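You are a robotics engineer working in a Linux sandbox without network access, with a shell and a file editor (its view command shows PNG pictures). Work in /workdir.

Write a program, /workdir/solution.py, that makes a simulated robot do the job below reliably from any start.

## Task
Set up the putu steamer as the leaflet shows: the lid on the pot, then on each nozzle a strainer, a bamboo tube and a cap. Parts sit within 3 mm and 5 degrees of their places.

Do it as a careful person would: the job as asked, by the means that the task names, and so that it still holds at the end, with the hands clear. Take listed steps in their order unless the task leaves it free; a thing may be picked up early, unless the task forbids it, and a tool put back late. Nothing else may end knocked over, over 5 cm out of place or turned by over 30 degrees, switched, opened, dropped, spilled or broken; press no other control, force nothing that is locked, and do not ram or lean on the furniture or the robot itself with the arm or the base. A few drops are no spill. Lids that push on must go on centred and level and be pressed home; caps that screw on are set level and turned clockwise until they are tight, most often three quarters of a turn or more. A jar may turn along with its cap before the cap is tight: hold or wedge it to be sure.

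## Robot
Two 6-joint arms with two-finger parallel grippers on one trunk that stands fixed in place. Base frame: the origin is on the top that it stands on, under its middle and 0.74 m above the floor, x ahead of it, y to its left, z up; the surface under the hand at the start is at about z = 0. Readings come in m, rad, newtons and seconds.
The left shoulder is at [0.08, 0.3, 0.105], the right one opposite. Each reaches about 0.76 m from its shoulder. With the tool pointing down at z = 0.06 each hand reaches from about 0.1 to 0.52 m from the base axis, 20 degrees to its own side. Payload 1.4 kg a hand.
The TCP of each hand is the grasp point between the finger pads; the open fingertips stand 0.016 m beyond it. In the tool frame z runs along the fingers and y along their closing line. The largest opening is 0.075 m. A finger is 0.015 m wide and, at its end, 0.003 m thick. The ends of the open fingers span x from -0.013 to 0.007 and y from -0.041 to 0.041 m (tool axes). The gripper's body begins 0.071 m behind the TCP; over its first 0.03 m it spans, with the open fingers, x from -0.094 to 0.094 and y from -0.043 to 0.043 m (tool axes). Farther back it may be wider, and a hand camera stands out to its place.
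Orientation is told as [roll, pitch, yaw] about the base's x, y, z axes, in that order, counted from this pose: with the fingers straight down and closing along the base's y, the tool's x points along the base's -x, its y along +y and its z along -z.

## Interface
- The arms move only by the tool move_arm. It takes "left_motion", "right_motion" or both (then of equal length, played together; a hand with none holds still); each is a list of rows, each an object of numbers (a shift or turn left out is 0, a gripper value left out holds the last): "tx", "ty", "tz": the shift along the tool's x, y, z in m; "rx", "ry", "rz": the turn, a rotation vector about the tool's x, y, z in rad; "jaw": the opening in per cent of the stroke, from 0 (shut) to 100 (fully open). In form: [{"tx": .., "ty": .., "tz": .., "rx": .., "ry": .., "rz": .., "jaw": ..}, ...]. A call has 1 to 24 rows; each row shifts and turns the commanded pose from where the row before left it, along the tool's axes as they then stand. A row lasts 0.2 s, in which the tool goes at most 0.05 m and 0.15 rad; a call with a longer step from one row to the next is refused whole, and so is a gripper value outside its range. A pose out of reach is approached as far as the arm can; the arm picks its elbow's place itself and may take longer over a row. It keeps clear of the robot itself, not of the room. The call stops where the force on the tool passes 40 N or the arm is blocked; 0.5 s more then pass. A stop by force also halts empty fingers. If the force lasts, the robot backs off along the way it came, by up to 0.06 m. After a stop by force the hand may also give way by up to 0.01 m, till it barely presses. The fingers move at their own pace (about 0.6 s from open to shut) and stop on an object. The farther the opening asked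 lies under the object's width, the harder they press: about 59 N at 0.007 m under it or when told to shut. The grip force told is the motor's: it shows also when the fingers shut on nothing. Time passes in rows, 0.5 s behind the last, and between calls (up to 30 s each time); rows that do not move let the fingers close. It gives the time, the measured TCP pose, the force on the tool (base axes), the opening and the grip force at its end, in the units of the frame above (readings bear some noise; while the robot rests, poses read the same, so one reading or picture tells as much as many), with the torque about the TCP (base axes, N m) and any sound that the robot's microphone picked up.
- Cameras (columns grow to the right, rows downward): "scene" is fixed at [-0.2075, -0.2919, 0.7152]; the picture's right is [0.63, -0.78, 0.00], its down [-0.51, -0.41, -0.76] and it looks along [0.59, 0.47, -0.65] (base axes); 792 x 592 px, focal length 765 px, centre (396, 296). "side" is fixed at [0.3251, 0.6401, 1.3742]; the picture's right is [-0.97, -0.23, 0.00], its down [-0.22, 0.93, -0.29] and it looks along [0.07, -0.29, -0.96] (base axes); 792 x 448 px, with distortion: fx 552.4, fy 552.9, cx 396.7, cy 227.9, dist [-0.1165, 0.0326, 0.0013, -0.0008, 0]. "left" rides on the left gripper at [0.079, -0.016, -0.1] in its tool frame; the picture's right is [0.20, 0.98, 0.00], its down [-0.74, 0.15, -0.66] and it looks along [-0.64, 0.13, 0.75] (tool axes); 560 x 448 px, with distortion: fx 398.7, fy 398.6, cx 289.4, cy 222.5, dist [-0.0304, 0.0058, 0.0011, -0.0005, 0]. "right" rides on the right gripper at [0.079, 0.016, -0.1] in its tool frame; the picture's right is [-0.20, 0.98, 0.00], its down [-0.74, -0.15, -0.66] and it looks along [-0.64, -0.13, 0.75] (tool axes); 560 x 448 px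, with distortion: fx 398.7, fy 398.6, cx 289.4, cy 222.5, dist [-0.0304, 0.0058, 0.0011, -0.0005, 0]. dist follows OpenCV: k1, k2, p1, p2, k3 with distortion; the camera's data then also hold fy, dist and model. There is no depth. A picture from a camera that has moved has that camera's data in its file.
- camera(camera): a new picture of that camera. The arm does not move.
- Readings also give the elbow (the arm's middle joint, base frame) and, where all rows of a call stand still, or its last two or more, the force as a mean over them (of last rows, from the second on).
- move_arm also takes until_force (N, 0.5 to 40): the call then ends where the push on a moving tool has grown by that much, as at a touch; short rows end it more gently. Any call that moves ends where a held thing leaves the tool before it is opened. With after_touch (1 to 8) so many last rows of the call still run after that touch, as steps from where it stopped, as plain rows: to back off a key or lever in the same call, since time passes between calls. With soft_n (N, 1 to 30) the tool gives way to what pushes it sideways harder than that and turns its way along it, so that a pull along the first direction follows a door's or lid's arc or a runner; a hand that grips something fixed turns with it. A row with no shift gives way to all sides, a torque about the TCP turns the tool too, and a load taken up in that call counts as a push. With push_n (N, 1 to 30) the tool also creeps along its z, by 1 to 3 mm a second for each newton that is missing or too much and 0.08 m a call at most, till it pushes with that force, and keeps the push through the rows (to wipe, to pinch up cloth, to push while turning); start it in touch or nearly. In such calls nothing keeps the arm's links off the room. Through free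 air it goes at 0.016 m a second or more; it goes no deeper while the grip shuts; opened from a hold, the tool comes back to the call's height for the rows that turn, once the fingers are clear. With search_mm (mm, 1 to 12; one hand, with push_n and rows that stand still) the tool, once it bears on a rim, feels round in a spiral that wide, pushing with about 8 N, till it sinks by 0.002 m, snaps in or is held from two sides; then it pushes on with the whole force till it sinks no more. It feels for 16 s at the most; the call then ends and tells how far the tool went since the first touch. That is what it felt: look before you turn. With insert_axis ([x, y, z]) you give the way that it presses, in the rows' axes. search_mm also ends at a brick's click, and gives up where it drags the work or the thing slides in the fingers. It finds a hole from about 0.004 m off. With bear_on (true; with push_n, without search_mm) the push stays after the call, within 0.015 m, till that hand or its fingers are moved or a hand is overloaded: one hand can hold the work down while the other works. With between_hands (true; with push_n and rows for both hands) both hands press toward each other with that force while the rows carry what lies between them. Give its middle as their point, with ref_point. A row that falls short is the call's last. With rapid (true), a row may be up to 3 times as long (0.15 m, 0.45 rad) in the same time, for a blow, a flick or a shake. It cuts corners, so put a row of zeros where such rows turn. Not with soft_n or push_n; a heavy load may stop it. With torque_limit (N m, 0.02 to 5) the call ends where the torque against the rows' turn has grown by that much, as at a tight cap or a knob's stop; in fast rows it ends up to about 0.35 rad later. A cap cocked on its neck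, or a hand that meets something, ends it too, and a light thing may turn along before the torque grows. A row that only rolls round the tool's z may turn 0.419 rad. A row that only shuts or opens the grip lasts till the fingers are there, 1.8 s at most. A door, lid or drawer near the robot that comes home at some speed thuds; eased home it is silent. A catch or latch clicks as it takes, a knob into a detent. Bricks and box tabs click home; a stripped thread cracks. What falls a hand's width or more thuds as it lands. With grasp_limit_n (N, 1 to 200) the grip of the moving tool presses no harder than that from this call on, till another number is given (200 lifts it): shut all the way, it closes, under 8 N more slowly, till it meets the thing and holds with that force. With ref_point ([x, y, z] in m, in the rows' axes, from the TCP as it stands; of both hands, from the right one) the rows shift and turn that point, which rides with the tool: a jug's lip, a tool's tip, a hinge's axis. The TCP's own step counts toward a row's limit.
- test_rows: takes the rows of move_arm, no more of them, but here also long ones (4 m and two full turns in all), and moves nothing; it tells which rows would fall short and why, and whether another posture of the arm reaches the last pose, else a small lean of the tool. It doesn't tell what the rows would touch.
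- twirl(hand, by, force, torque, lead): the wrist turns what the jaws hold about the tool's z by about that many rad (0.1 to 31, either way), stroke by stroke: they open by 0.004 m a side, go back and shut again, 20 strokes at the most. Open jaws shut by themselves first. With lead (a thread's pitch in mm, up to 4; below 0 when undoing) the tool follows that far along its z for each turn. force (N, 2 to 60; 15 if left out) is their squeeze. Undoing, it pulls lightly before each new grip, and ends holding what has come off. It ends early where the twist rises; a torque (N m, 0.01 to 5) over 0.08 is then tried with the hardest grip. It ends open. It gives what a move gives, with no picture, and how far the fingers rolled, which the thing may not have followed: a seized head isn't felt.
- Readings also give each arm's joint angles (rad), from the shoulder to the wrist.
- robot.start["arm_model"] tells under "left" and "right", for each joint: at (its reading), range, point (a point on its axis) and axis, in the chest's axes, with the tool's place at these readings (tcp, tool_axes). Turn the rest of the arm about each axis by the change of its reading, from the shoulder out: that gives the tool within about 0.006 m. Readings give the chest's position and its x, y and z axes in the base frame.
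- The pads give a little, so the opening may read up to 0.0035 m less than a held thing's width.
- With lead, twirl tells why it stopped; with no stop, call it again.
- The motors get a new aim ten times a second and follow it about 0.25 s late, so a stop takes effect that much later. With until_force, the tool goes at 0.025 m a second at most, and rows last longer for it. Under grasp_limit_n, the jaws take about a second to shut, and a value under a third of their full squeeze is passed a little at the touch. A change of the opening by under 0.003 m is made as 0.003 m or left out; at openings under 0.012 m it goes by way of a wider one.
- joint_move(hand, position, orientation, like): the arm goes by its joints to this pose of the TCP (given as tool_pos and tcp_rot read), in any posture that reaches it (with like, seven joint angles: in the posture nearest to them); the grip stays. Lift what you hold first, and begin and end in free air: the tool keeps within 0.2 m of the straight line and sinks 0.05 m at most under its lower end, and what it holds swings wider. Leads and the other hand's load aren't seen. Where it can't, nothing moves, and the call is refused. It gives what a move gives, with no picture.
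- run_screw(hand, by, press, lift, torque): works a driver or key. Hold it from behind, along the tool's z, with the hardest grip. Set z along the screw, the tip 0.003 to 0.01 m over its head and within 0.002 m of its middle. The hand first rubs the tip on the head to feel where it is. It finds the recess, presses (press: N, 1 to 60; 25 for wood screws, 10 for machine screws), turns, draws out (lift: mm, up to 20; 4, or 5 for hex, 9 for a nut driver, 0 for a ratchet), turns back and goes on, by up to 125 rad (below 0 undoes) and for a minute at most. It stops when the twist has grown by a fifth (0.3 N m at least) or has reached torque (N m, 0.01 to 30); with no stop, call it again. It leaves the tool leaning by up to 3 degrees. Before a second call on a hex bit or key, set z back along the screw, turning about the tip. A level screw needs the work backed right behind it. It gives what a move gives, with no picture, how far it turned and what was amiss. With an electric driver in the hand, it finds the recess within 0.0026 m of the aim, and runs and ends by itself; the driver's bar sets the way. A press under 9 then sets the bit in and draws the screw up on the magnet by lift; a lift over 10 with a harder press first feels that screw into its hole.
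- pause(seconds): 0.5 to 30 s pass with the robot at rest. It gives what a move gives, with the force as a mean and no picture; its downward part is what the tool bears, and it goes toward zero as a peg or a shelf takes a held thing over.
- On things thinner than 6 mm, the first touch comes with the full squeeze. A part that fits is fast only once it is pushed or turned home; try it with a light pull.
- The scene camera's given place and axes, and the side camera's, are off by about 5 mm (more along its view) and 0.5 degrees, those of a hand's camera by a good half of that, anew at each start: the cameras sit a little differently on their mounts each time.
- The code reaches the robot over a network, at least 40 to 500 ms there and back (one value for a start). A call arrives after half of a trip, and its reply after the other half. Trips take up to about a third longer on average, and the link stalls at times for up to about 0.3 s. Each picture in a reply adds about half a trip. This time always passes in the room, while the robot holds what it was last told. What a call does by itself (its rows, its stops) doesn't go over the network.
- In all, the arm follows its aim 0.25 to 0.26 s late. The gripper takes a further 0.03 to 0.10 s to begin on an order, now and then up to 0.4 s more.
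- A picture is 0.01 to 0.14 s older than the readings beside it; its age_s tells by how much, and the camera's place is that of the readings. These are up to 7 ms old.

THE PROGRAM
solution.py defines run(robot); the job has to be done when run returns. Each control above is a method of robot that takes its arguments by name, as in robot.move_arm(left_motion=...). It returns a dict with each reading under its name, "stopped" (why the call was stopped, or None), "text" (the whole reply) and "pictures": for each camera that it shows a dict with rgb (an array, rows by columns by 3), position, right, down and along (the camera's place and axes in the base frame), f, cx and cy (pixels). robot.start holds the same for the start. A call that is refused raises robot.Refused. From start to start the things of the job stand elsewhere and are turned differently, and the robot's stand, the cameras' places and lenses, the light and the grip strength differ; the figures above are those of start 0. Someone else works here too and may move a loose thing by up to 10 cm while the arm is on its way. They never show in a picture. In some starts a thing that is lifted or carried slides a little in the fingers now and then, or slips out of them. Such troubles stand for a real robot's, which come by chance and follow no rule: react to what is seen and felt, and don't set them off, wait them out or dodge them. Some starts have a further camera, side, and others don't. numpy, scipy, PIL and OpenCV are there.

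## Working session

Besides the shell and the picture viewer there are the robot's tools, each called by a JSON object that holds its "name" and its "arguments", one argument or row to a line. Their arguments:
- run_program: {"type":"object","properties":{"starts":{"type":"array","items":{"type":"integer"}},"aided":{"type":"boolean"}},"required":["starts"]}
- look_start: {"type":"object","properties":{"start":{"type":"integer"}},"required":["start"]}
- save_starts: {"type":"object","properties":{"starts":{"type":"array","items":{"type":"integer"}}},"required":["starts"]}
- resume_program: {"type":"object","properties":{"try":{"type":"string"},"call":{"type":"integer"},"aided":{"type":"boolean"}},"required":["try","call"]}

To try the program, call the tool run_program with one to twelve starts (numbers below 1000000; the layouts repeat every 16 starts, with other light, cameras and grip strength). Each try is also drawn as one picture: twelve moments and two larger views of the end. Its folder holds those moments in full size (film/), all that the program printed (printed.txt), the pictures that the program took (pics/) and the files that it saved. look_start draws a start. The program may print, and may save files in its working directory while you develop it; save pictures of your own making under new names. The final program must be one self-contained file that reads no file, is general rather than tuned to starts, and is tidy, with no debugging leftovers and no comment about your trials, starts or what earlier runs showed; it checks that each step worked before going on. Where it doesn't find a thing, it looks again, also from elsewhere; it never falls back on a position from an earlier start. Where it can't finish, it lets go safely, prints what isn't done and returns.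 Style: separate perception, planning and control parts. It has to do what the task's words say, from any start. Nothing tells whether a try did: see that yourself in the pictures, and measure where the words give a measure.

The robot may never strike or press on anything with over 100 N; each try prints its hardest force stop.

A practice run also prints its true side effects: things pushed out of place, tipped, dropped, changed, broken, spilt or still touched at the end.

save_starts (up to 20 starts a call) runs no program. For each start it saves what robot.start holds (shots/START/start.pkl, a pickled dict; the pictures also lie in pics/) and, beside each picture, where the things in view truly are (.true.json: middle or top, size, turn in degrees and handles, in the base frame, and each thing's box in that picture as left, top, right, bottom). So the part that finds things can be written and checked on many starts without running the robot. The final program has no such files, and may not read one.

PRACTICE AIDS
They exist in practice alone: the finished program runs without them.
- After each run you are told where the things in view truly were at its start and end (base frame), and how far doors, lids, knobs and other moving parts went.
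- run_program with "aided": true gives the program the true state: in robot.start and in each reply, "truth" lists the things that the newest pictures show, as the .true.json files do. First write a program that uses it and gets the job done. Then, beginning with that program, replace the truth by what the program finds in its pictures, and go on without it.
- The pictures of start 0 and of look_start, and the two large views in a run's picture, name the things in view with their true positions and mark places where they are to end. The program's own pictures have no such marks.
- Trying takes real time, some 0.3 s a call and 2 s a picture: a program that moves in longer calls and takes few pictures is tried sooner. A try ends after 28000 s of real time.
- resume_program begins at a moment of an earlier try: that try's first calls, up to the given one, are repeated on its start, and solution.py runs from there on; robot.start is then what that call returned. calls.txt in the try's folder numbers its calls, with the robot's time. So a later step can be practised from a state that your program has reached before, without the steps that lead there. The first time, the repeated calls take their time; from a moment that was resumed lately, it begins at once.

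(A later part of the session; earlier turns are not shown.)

View /workdir/v/scenes0.png

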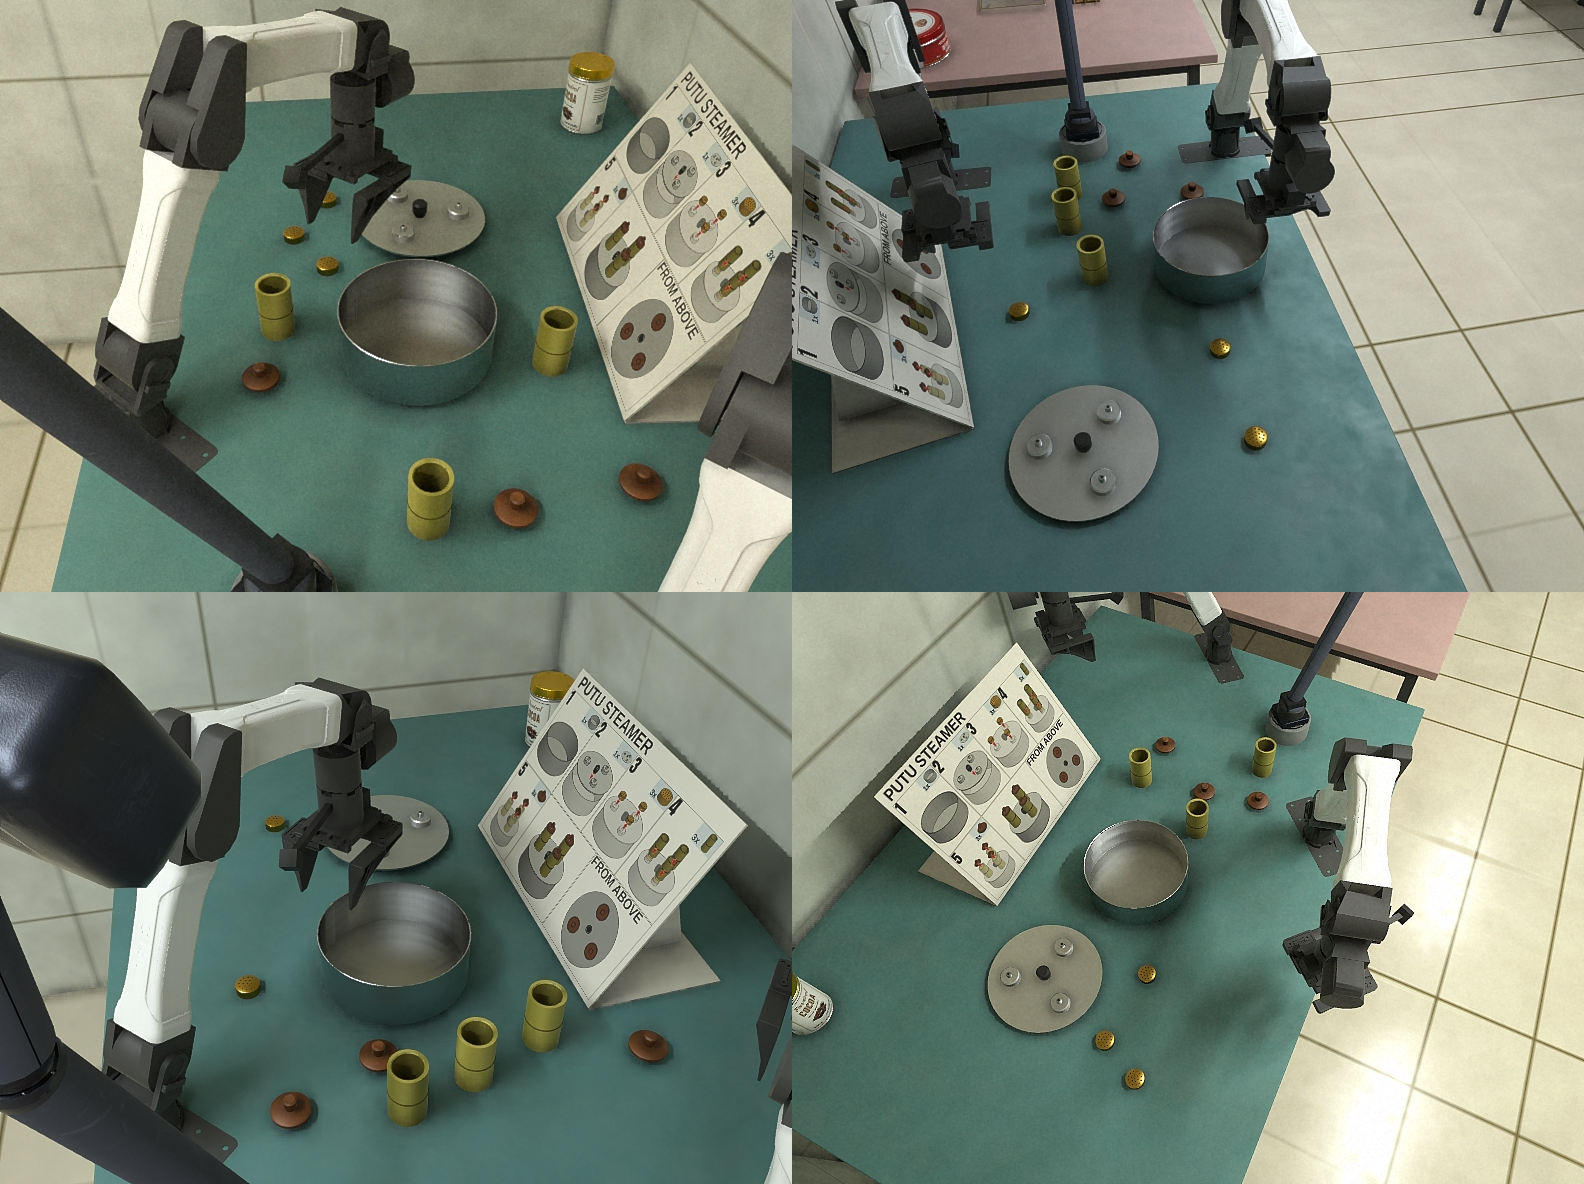

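View /workdir/v/scenes1.png

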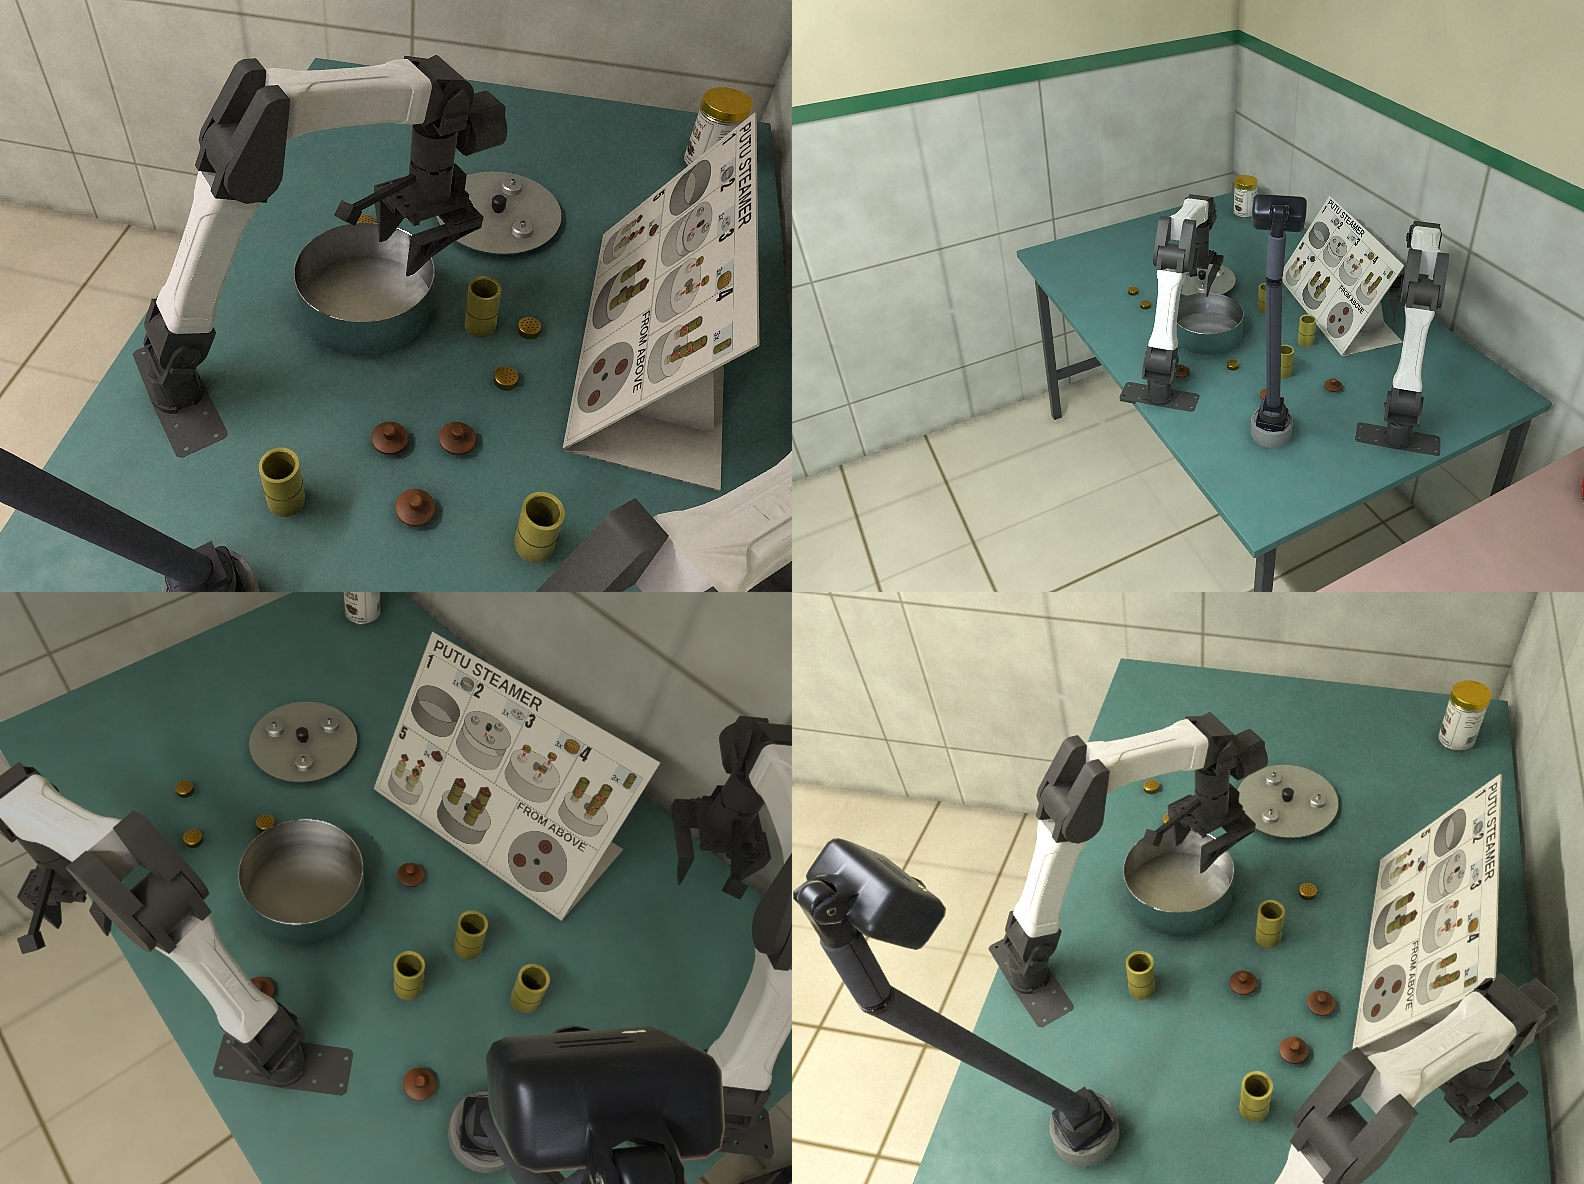

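View /workdir/v/scenes2.png

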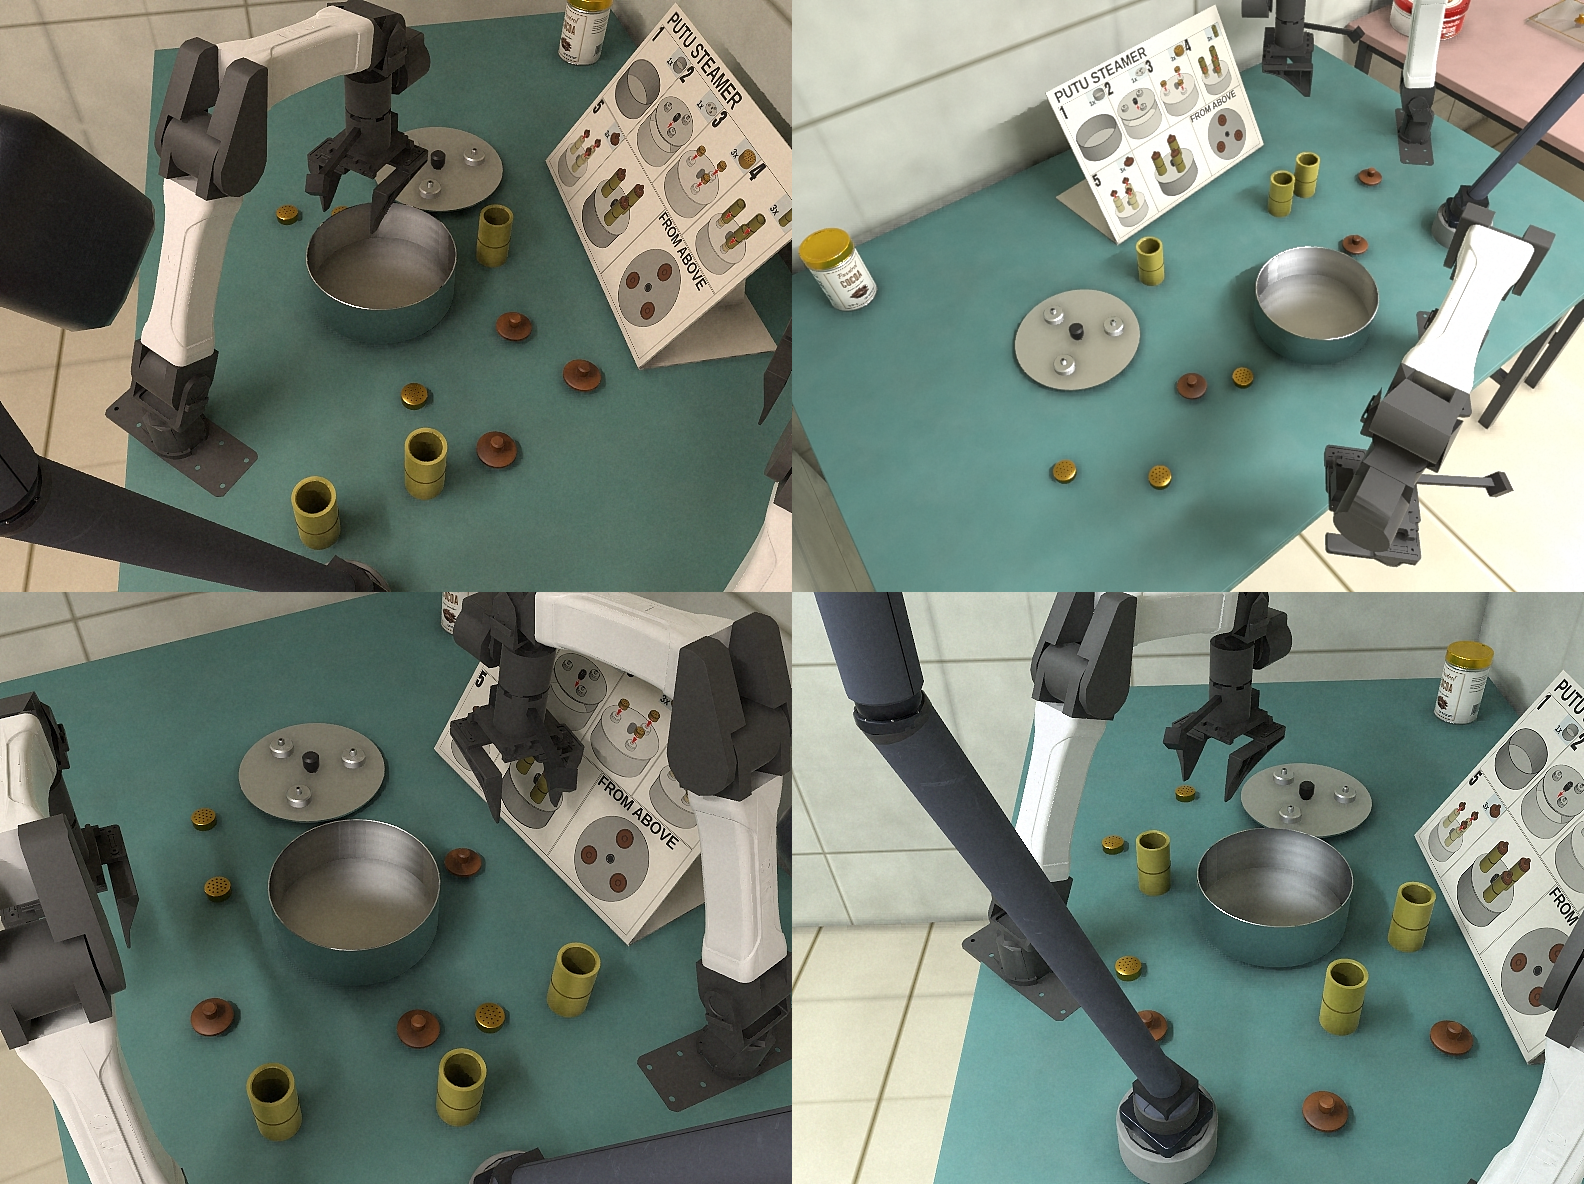

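View /workdir/v/scenes3.png

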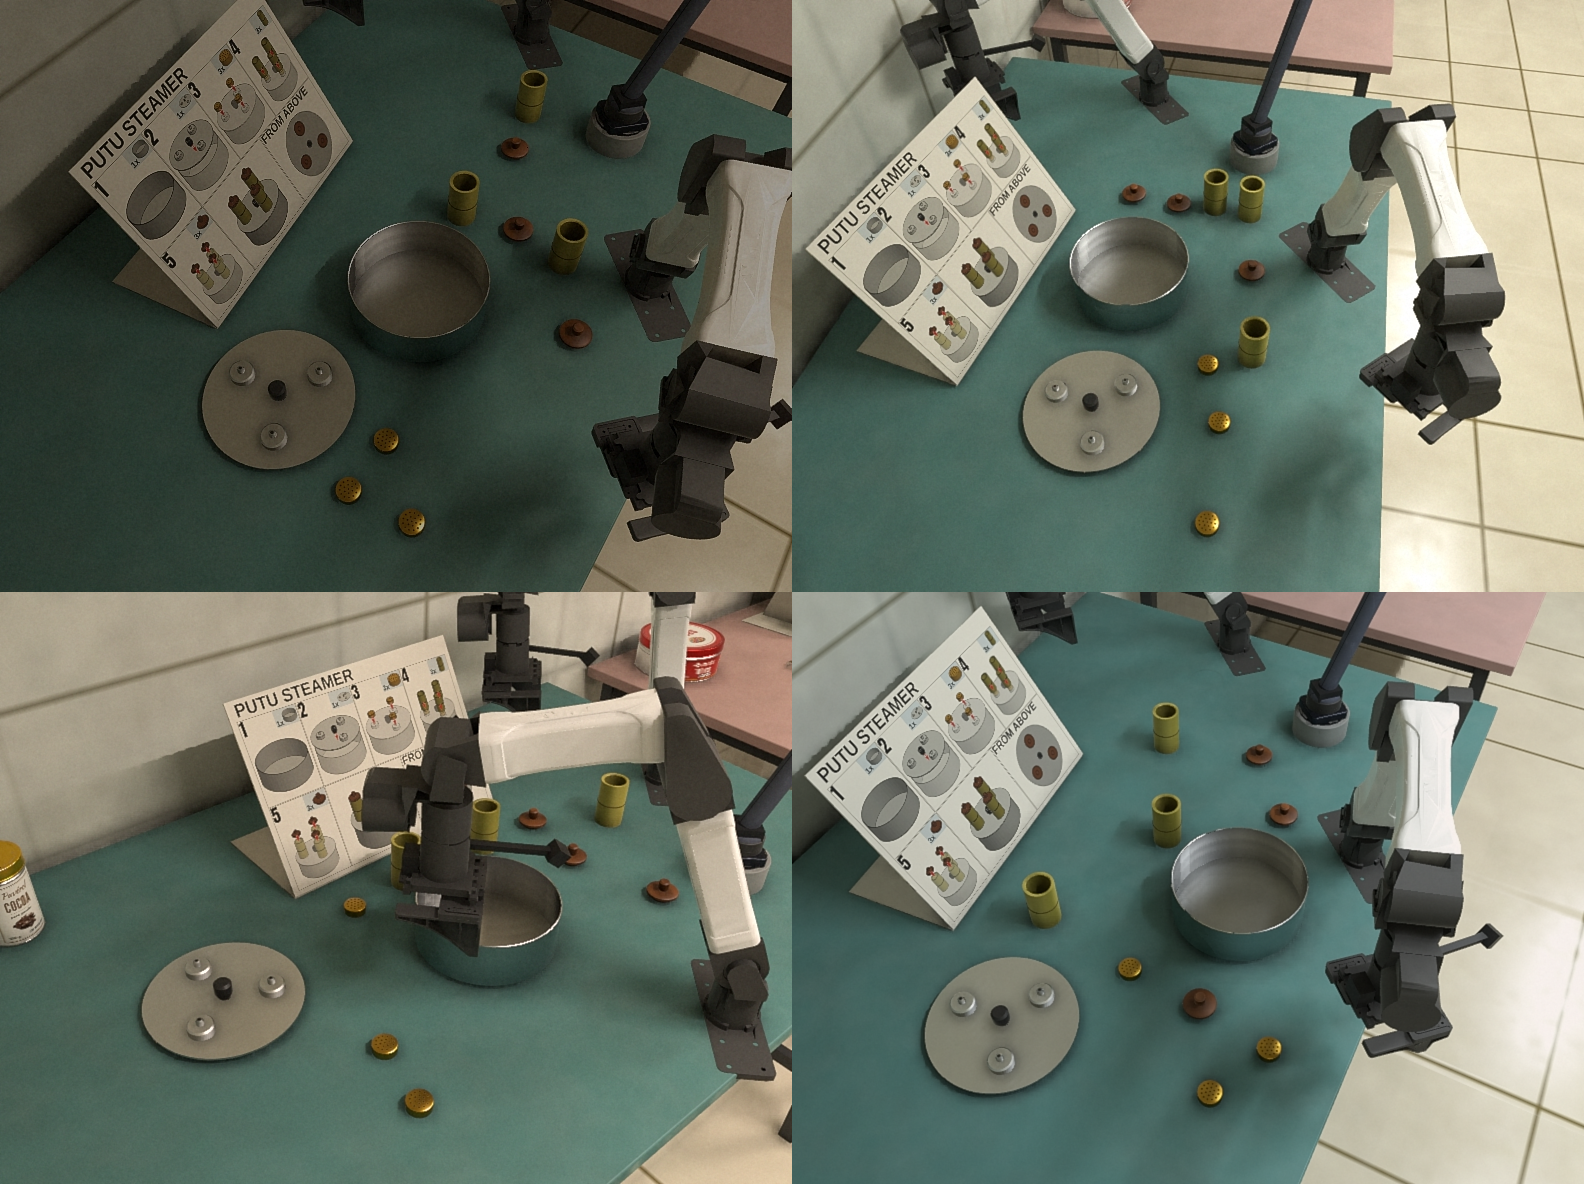

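```bash
cd /workdir; python3 -c "
import pickle, numpy as np, cv2, json
s=pickle.load(open('shots/15/start.pkl','rb'))
im=s['pictures']['scene']['rgb'][:,:,::-1]
src=np.float32([[14,182],[187,15],[291,160],[162,335]])
H=cv2.getPerspectiveTransform(src,np.float32([[0,0],[1260,0],[1260,900],[0,900]]))
a=cv2.warpPerspective(im,H,(1260,900),flags=cv2.INTER_CUBIC)
s=pickle.load(open('shots/8/start.pkl','rb'))
im=s['pictures']['scene']['rgb'][:,:,::-1]
cv2.imwrite('v/a.png',a)
ims=[]
for i in [0,2,4,5,7,8,10,11,14]:
    s=pickle.load(open(f'shots/{i}/start.pkl','rb'))
    ims.append(s['pictures']['left']['rgb'][:,:,::-1])
cv2.imwrite('v/b.png',np.vstack([np.hstack(ims[3*k:3*k+3]) for k in range(3)]))
"
```

```text
(no output)
```

View /workdir/v/a.png

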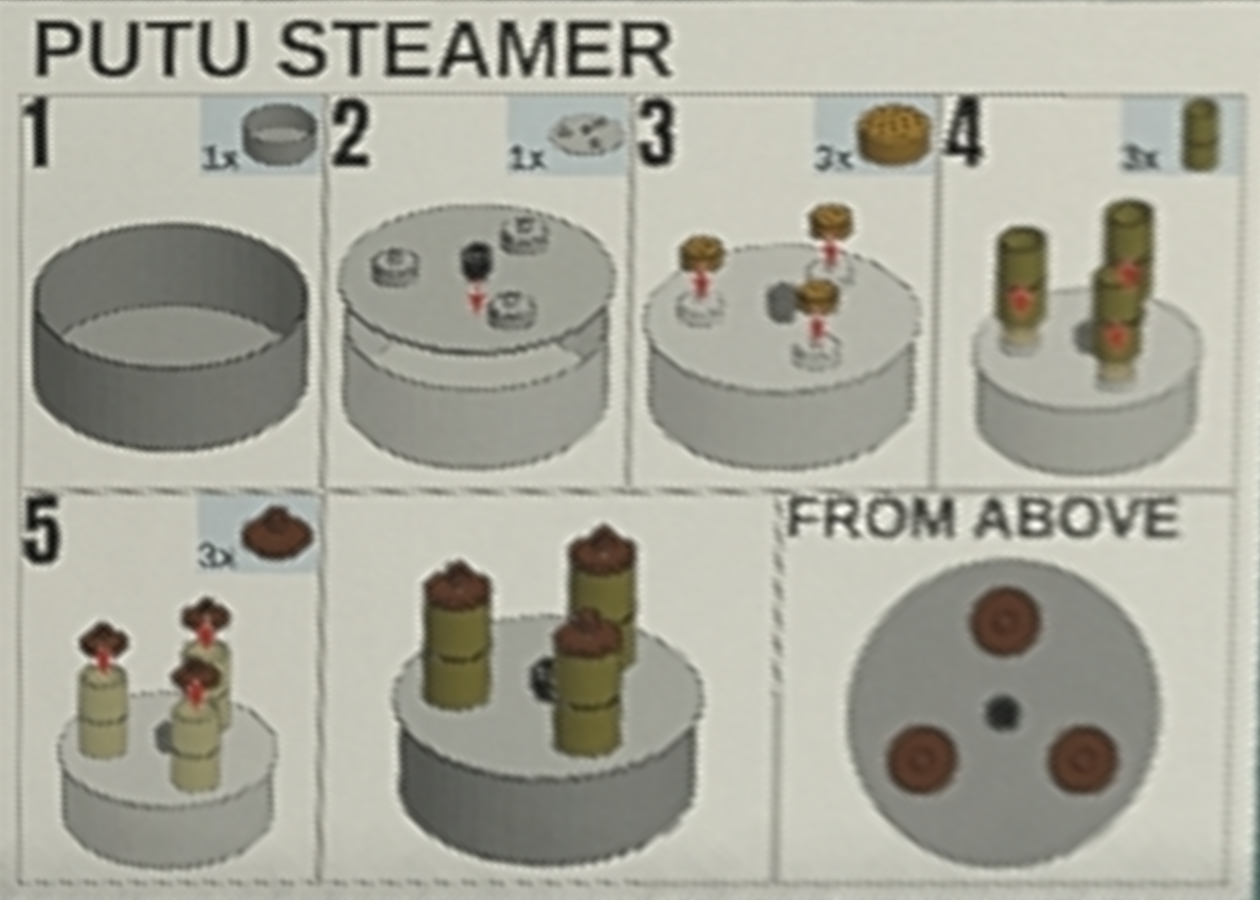

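View /workdir/v/b.png

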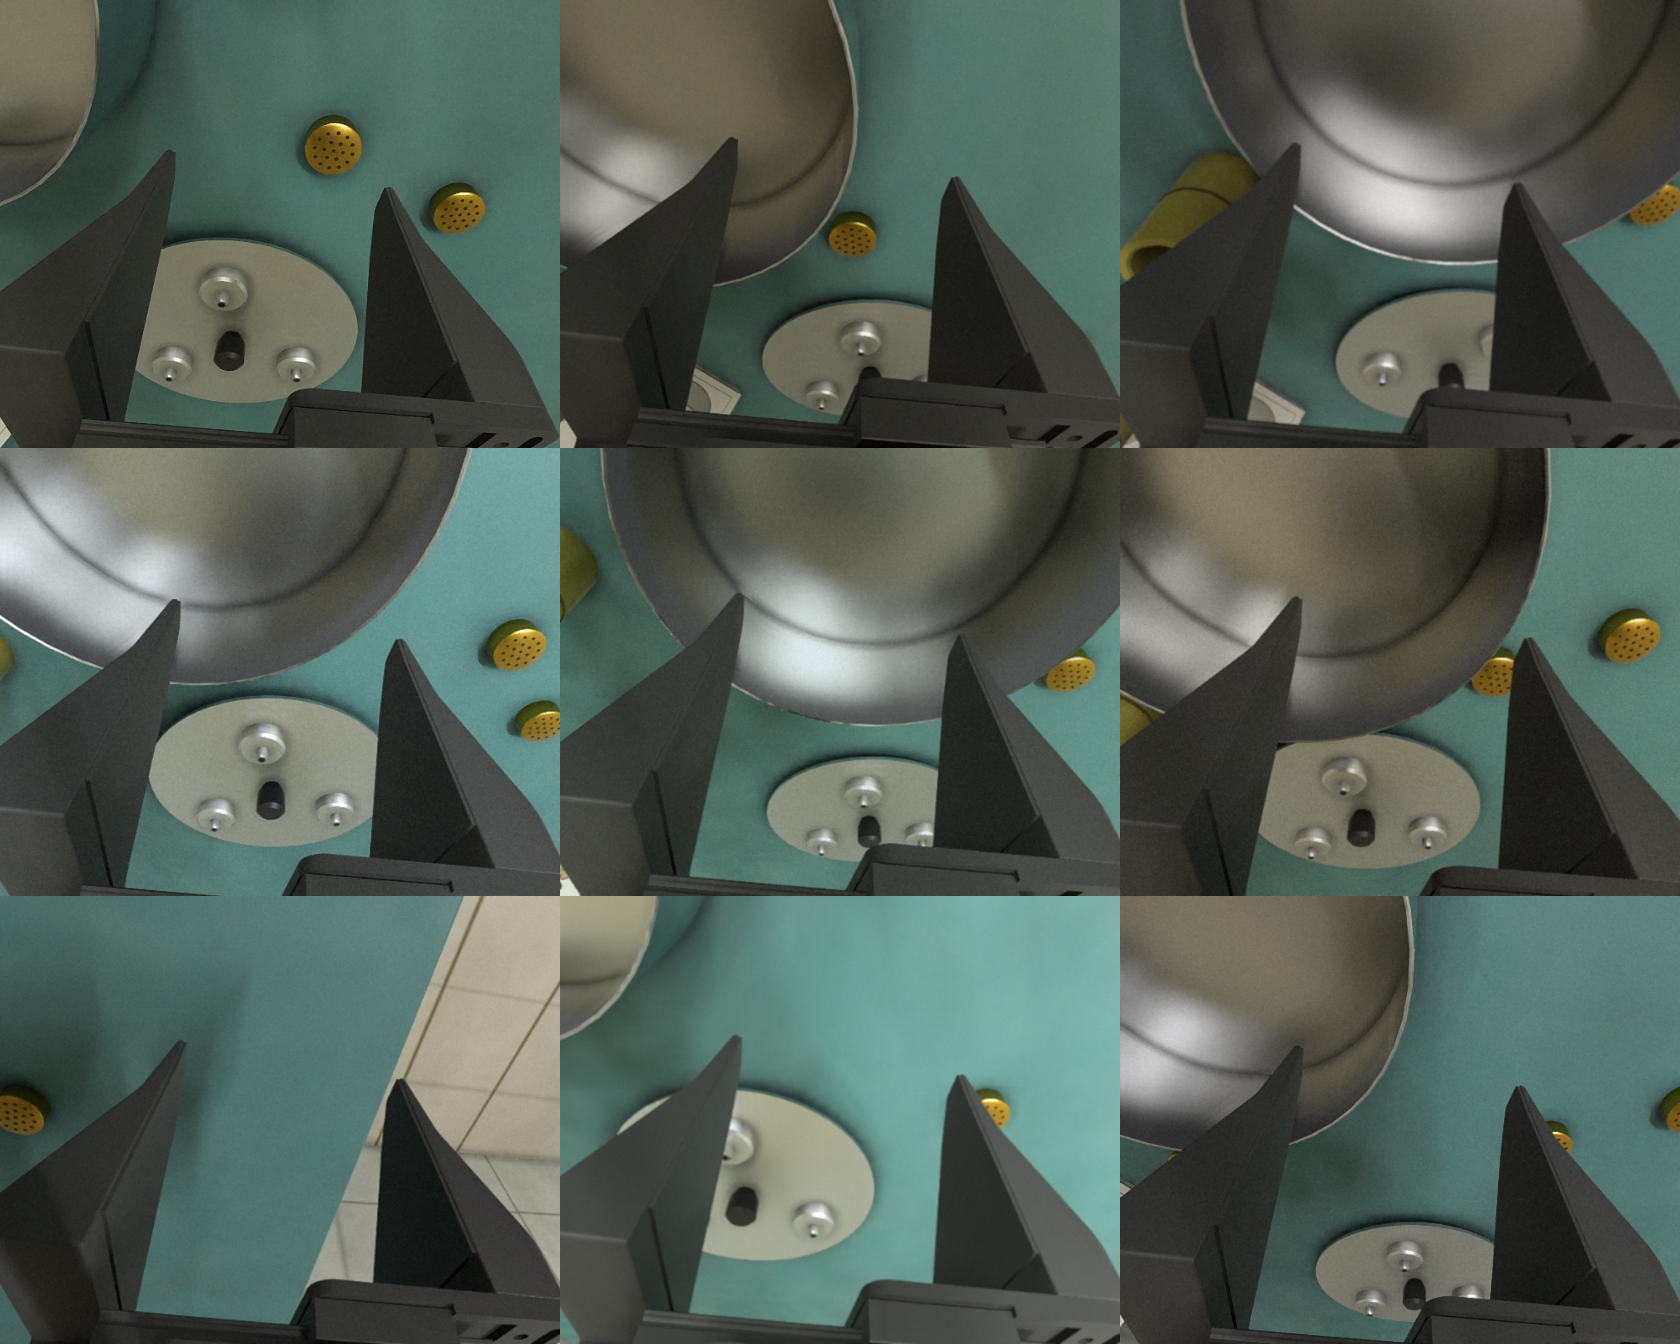

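```bash
cd /workdir; mkdir -p dev; cat > dev/k0.py <<'E'
import pickle, numpy as np
from scipy.spatial.transform import Rotation as Rot
np.set_printoptions(precision=4,suppress=True,linewidth=160)
for st in (0,3):
  s=pickle.load(open(f'shots/{st}/start.pkl','rb'))
  for side in ('left','right'):
    m=s['arm_model'][side]
    q0=np.array([0,0,0,0,0,np.pi/2,0])
    P=np.array(m['point']);A=np.array(m['axis']);tcp=np.array(m['tcp']);R=np.array(m['tool_axes']).T
    for i in range(7):
        if i==2: continue
        r=Rot.from_rotvec(A[i]/np.linalg.norm(A[i])*(q0[i]-m['at'][i])).as_matrix()
        for j in range(i+1,7):
            P[j]=P[i]+r@(P[j]-P[i]);A[j]=r@A[j]
        tcp=P[i]+r@(tcp-P[i]);R=r@R
    print(st,side);print(np.c_[P,A]);print(tcp);print(R.T)
E
python3 dev/k0.py | head -50
python3 -c "
import pickle, numpy as np, cv2, json
def crop(i,c,b,k):
    s=pickle.load(open(f'shots/{i}/start.pkl','rb'))
    im=s['pictures'][c]['rgb'][:,:,::-1]
    im=(255*(im/255.)**0.6).astype(np.uint8)
    return cv2.resize(im[b[1]:b[3],b[0]:b[2]],None,fx=k,fy=k,interpolation=cv2.INTER_CUBIC)
a=crop(14,'scene',(340,100,620,380),2.5);b=crop(0,'scene',(230,0,510,280),2.5);c=crop(11,'scene',(300,0,580,280),2.5);d=crop(9,'scene',(480,312,760,592),2.5)
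cv2.imwrite('v/a.png',np.vstack([np.hstack([a,b]),np.hstack([c,d])]))
"
```

```text
0 left
[[ 0.06    0.3    -0.0409  0.      0.     -1.    ]
 [ 0.08    0.2999  0.      0.      1.      0.    ]
 [ 0.08    0.2999  0.      0.      0.      0.    ]
 [ 0.0799  0.3     0.264   0.      1.      0.    ]
 [ 0.0199  0.3     0.5091  0.      1.      0.    ]
 [-0.0195  0.3     0.583  -1.      0.     -0.0001]
 [ 0.02    0.3     0.6183  0.0001 -0.     -1.    ]]
[0.064  0.3    0.7493]
[[ 1.      0.0001  0.0001]
 [-0.0001  1.     -0.0001]
 [-0.0001  0.      1.    ]]
0 right
[[ 0.06   -0.3    -0.0409  0.      0.      1.    ]
 [ 0.08   -0.3     0.      0.      1.      0.    ]
 [ 0.08   -0.3     0.      0.      0.      0.    ]
 [ 0.08   -0.2999  0.264   0.      1.      0.    ]
 [ 0.02   -0.3     0.509   0.      1.      0.    ]
 [-0.0195 -0.3     0.583   1.     -0.      0.0001]
 [ 0.02   -0.3     0.6183  0.      0.0001  1.    ]]
[ 0.064  -0.3     0.7493]
[[ 1.     -0.0001  0.    ]
 [ 0.0001  1.     -0.0001]
 [ 0.      0.0001  1.    ]]
3 left
[[ 0.06    0.3    -0.0409  0.      0.     -1.    ]
 [ 0.08    0.3     0.     -0.      1.      0.    ]
 [ 0.08    0.3     0.      0.      0.      0.    ]
 [ 0.08    0.3     0.264  -0.      1.      0.    ]
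 [ 0.02    0.3     0.509  -0.      1.     -0.    ]
 [-0.0194  0.3     0.583  -1.     -0.     -0.    ]
 [ 0.02    0.3001  0.6183  0.0001 -0.0001 -1.    ]]
[0.064  0.3    0.7493]
[[ 1.     -0.      0.0001]
 [ 0.      1.     -0.0001]
 [-0.0001  0.0001  1.    ]]
3 right
[[ 0.06   -0.3    -0.0409  0.      0.      1.    ]
 [ 0.08   -0.3     0.      0.      1.      0.    ]
 [ 0.08   -0.3     0.      0.      0.      0.    ]
 [ 0.08   -0.3     0.264   0.      1.      0.    ]
 [ 0.02   -0.3     0.509   0.      1.      0.    ]
 [-0.0196 -0.3     0.583   1.     -0.      0.    ]
 [ 0.02   -0.3     0.6184 -0.0001 -0.      1.    ]]
[ 0.064  -0.3     0.7493]
[[ 1.      0.      0.0001]
 [ 0.      1.      0.    ]
 [-0.0001 -0.      1.    ]]
```

View /workdir/v/a.png

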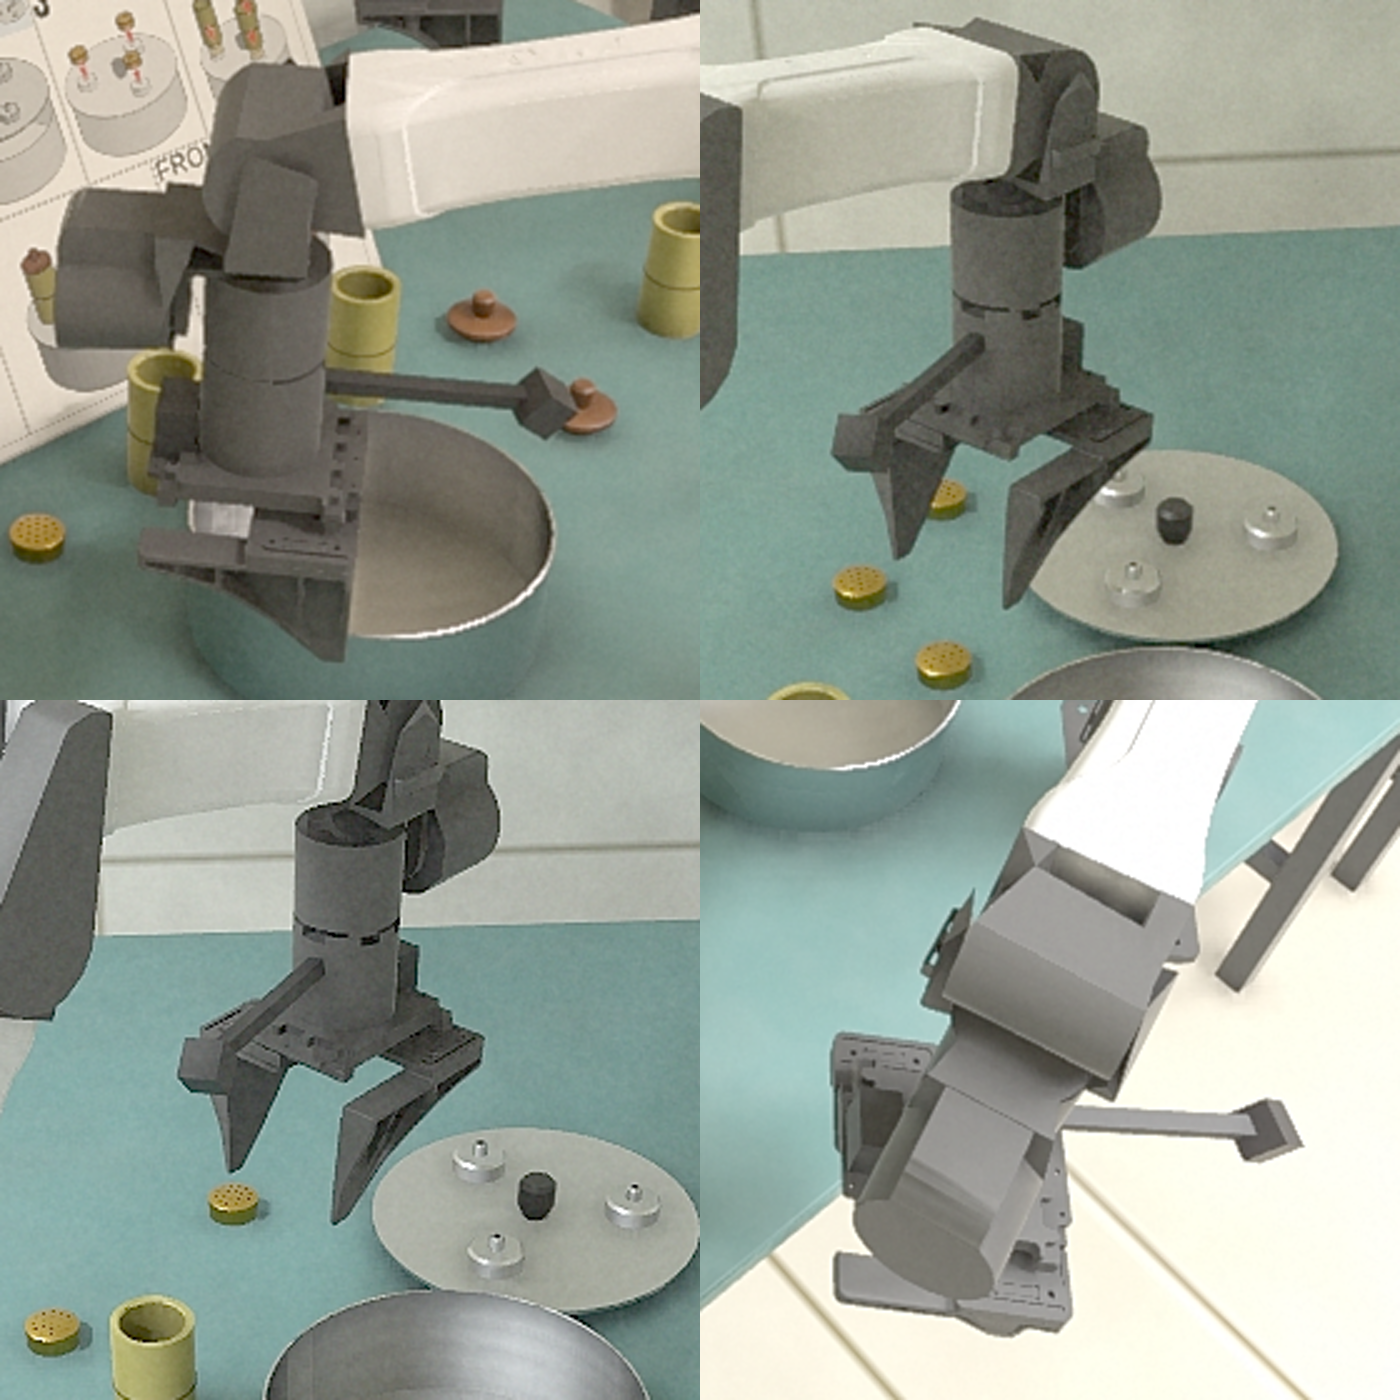

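```bash
cd /workdir; cat > dev/base.py <<'E'
import numpy as np, pickle, time, os, sys
from scipy.spatial.transform import Rotation as Rot
np.set_printoptions(precision=4,suppress=True,linewidth=170)
DOWN=np.diag([-1.,1,-1])
def rv(v): return Rot.from_rotvec(v).as_matrix()
def logr(R): return Rot.from_matrix(R).as_rotvec()
def rpy2R(r): return Rot.from_euler('xyz',r).as_matrix()@DOWN
def R2rpy(R): return Rot.from_matrix(R@DOWN).as_euler('xyz')
def toolR(head,tilt,lean=0): return rv([0,0,head])@rv([0,-tilt,0])@rv([lean,0,0])@DOWN
IDX=[0,1,3,4,5,6]
def fk(q,side='left',frames=False):
    s=1 if side=='left' else -1
    P=np.array([[.06,0,0],[.08,0,0],[.08,0,.264],[.02,0,.509],[.02,0,.583],[.02,0,.583]])+[0,.3*s,.105]
    A=np.array([[0,0,-s],[0,1,0],[0,1,0],[0,1,0],[-s,0,0],[0,0,-s]],float)
    d=np.array(q,float)-[0,0,0,0,np.pi/2,0]
    R=np.eye(3);t=np.zeros(3);fr=[]
    for i in range(6):
        fr.append((R@P[i]+t,R@A[i]))
        r=rv(A[i]*d[i]); t=t+R@(P[i]-r@P[i]); R=R@r
    p=R@np.array([.064,.3*s,.7493+.105])+t
    return (p,R,fr) if frames else (p,R)
def ik(p,R,side='left'):
    s=1 if side=='left' else -1
    W=p-R@[.044,0,.1663]-[.06,.3*s,.105]
    az=np.arctan2(W[1],W[0]); L=rv([0,0,-az])@R; z=L[:,2]
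    yaw=np.arcsin(z[1]); pitch=np.arctan2(z[0],z[2])%(2*np.pi)
    r=np.hypot(W[0],W[1])-.02-.074*np.sin(pitch); h=W[2]-.074*np.cos(pitch)
    a,b=.264,np.hypot(.06,.245); c=(r*r+h*h-a*a-b*b)/(2*a*b)
    if abs(c)>1: return None
    e=np.arccos(c); q2=np.arctan2(r,h)-np.arctan2(b*np.sin(e),a+b*np.cos(e)); q3=e+np.arctan2(.06,.245)
    M=(rv([0,pitch,0])@rv([-yaw,0,0])).T@L; roll=np.arctan2(M[1,0],M[0,0])
    return np.array([-s*az,q2,q3,pitch-q2-q3,np.pi/2+s*yaw,-s*roll])
LO=np.array([-2.583,-1.536,.035,-1.536,.035,-2.059]);HI=np.array([3.019,2.059,3.054,1.536,3.107,2.059])
def project(pic,X):
    X=np.asarray(X,float); d=X-pic['position']
    z=d@pic['along']; x=d@pic['right']/z; y=d@pic['down']/z
    if pic.get('dist') is not None:
        k1,k2,p1,p2,k3=pic['dist']; r2=x*x+y*y; g=1+r2*(k1+r2*(k2+r2*k3))
        x,y=x*g+2*p1*x*y+p2*(r2+2*x*x),y*g+p1*(r2+2*y*y)+2*p2*x*y
    return np.stack([pic['f']*x+pic['cx'],pic.get('fy',pic['f'])*y+pic['cy']],-1)
E
cat > dev/e1.py <<'E'
def run(robot):
    print(os.getcwd(), os.listdir('.'), os.path.exists('/workdir/dev'), sys.version)
    log=[]
    def rec(tag,r,**k):
        log.append((tag,r,k))
        print(tag,r.get('time_s'),r.get('left_tool_pos'),r.get('left_tcp_rot'),r.get('left_wrist_force'),r.get('left_finger_gap'),r.get('stopped'),list(r.get('pictures',{})))
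        return r
    rec('start',robot.start)
    r=rec('zero',robot.move_arm(left_motion=[{}])); print(r['text']); print(r.keys())
    rec('zero',robot.move_arm(left_motion=[{},{}]))
    rec('up',robot.move_arm(left_motion=[{'tz':-0.01}]))
    rec('pause',robot.pause(seconds=2))
    for k in range(6): rec('x+',robot.move_arm(left_motion=[{'tx':0.002}]))
    for k in range(6): rec('x-',robot.move_arm(left_motion=[{'tx':-0.002}]))
    for k in range(6): rec('y+',robot.move_arm(left_motion=[{'ty':0.002}]))
    for k in range(6): rec('y-',robot.move_arm(left_motion=[{'ty':-0.002}]))
    r=rec('cam',robot.camera(camera='left')); print(r['text']); print(r.keys())
    print(robot.test_rows(left_motion=[{'tz':-0.2}])['text'])
    def go(tag,p,head,tilt):
        R=toolR(np.radians(head),np.radians(tilt)); q=ik(np.array(p),R)
        print(' want',p,R2rpy(R),q)
        try:
            rec(tag,robot.joint_move(hand='left',position=list(p),orientation=[float(x) for x in R2rpy(R)],like=[float(x) for x in np.insert(q,2,0)]),p=p,R=R,q=q)
        except robot.Refused as e: print('refused',e); return
        rec(tag+'cam',robot.camera(camera='left'))
    go('a',[.40,.30,.16],0,25)
    go('lid1',[.56,.30,.14],0,25)
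    go('lid2',[.56,.30,.07],0,25)
    go('lid3',[.54,.30,.06],0,35)
    go('str0',[.50,.40,.10],30,25)
    go('str1',[.443,.421,.06],20,0)
    go('str2',[.443,.421,.035],20,15)
    go('str3',[.443,.421,.035],20,30)
    go('up',[.36,.35,.15],20,20)
    go('tube',[.281,.294,.13],0,10)
    go('cap',[.21,.242,.10],-80,0)
    go('cap2',[.20,.242,.07],-100,10)
    pickle.dump(log,open('log.pkl','wb'))
E
cat dev/base.py dev/e1.py > solution.py
python3 -c "
from dev.base import *
s=pickle.load(open('shots/3/start.pkl','rb'))
for side in ('left','right'):
    q=np.array(s[side+'_joint angles'])[IDX]; p,R=fk(q,side); print(p,s[side+'_tool_pos'],R2rpy(R),s[side+'_tcp_rot']); print(q,ik(p,R,side))
    q=np.array([.3,.5,1.2,.7,1.2,.6]); print(ik(*fk(q,side),side))
"
```

```text
[0.1879 0.6294 0.1089] [0.1883, 0.6292, 0.109] [0.019  0.0003 0.0041] [0.019, 0.0, 0.003]
[-1.086  0.37   1.449  1.306  1.58  -1.082] [-1.086  0.37   1.449  1.306  1.58  -1.082]
[0.3 0.5 1.2 0.7 1.2 0.6]
[ 0.3977 -0.2974  0.1179] [0.3978, -0.2972, 0.118] [ 0.0013  0.0364 -0.009 ] [0.002, 0.036, -0.009]
[0.005 0.466 1.283 1.429 1.569 0.014] [0.005 0.466 1.283 1.429 1.569 0.014]
[0.3 0.5 1.2 0.7 1.2 0.6]
```

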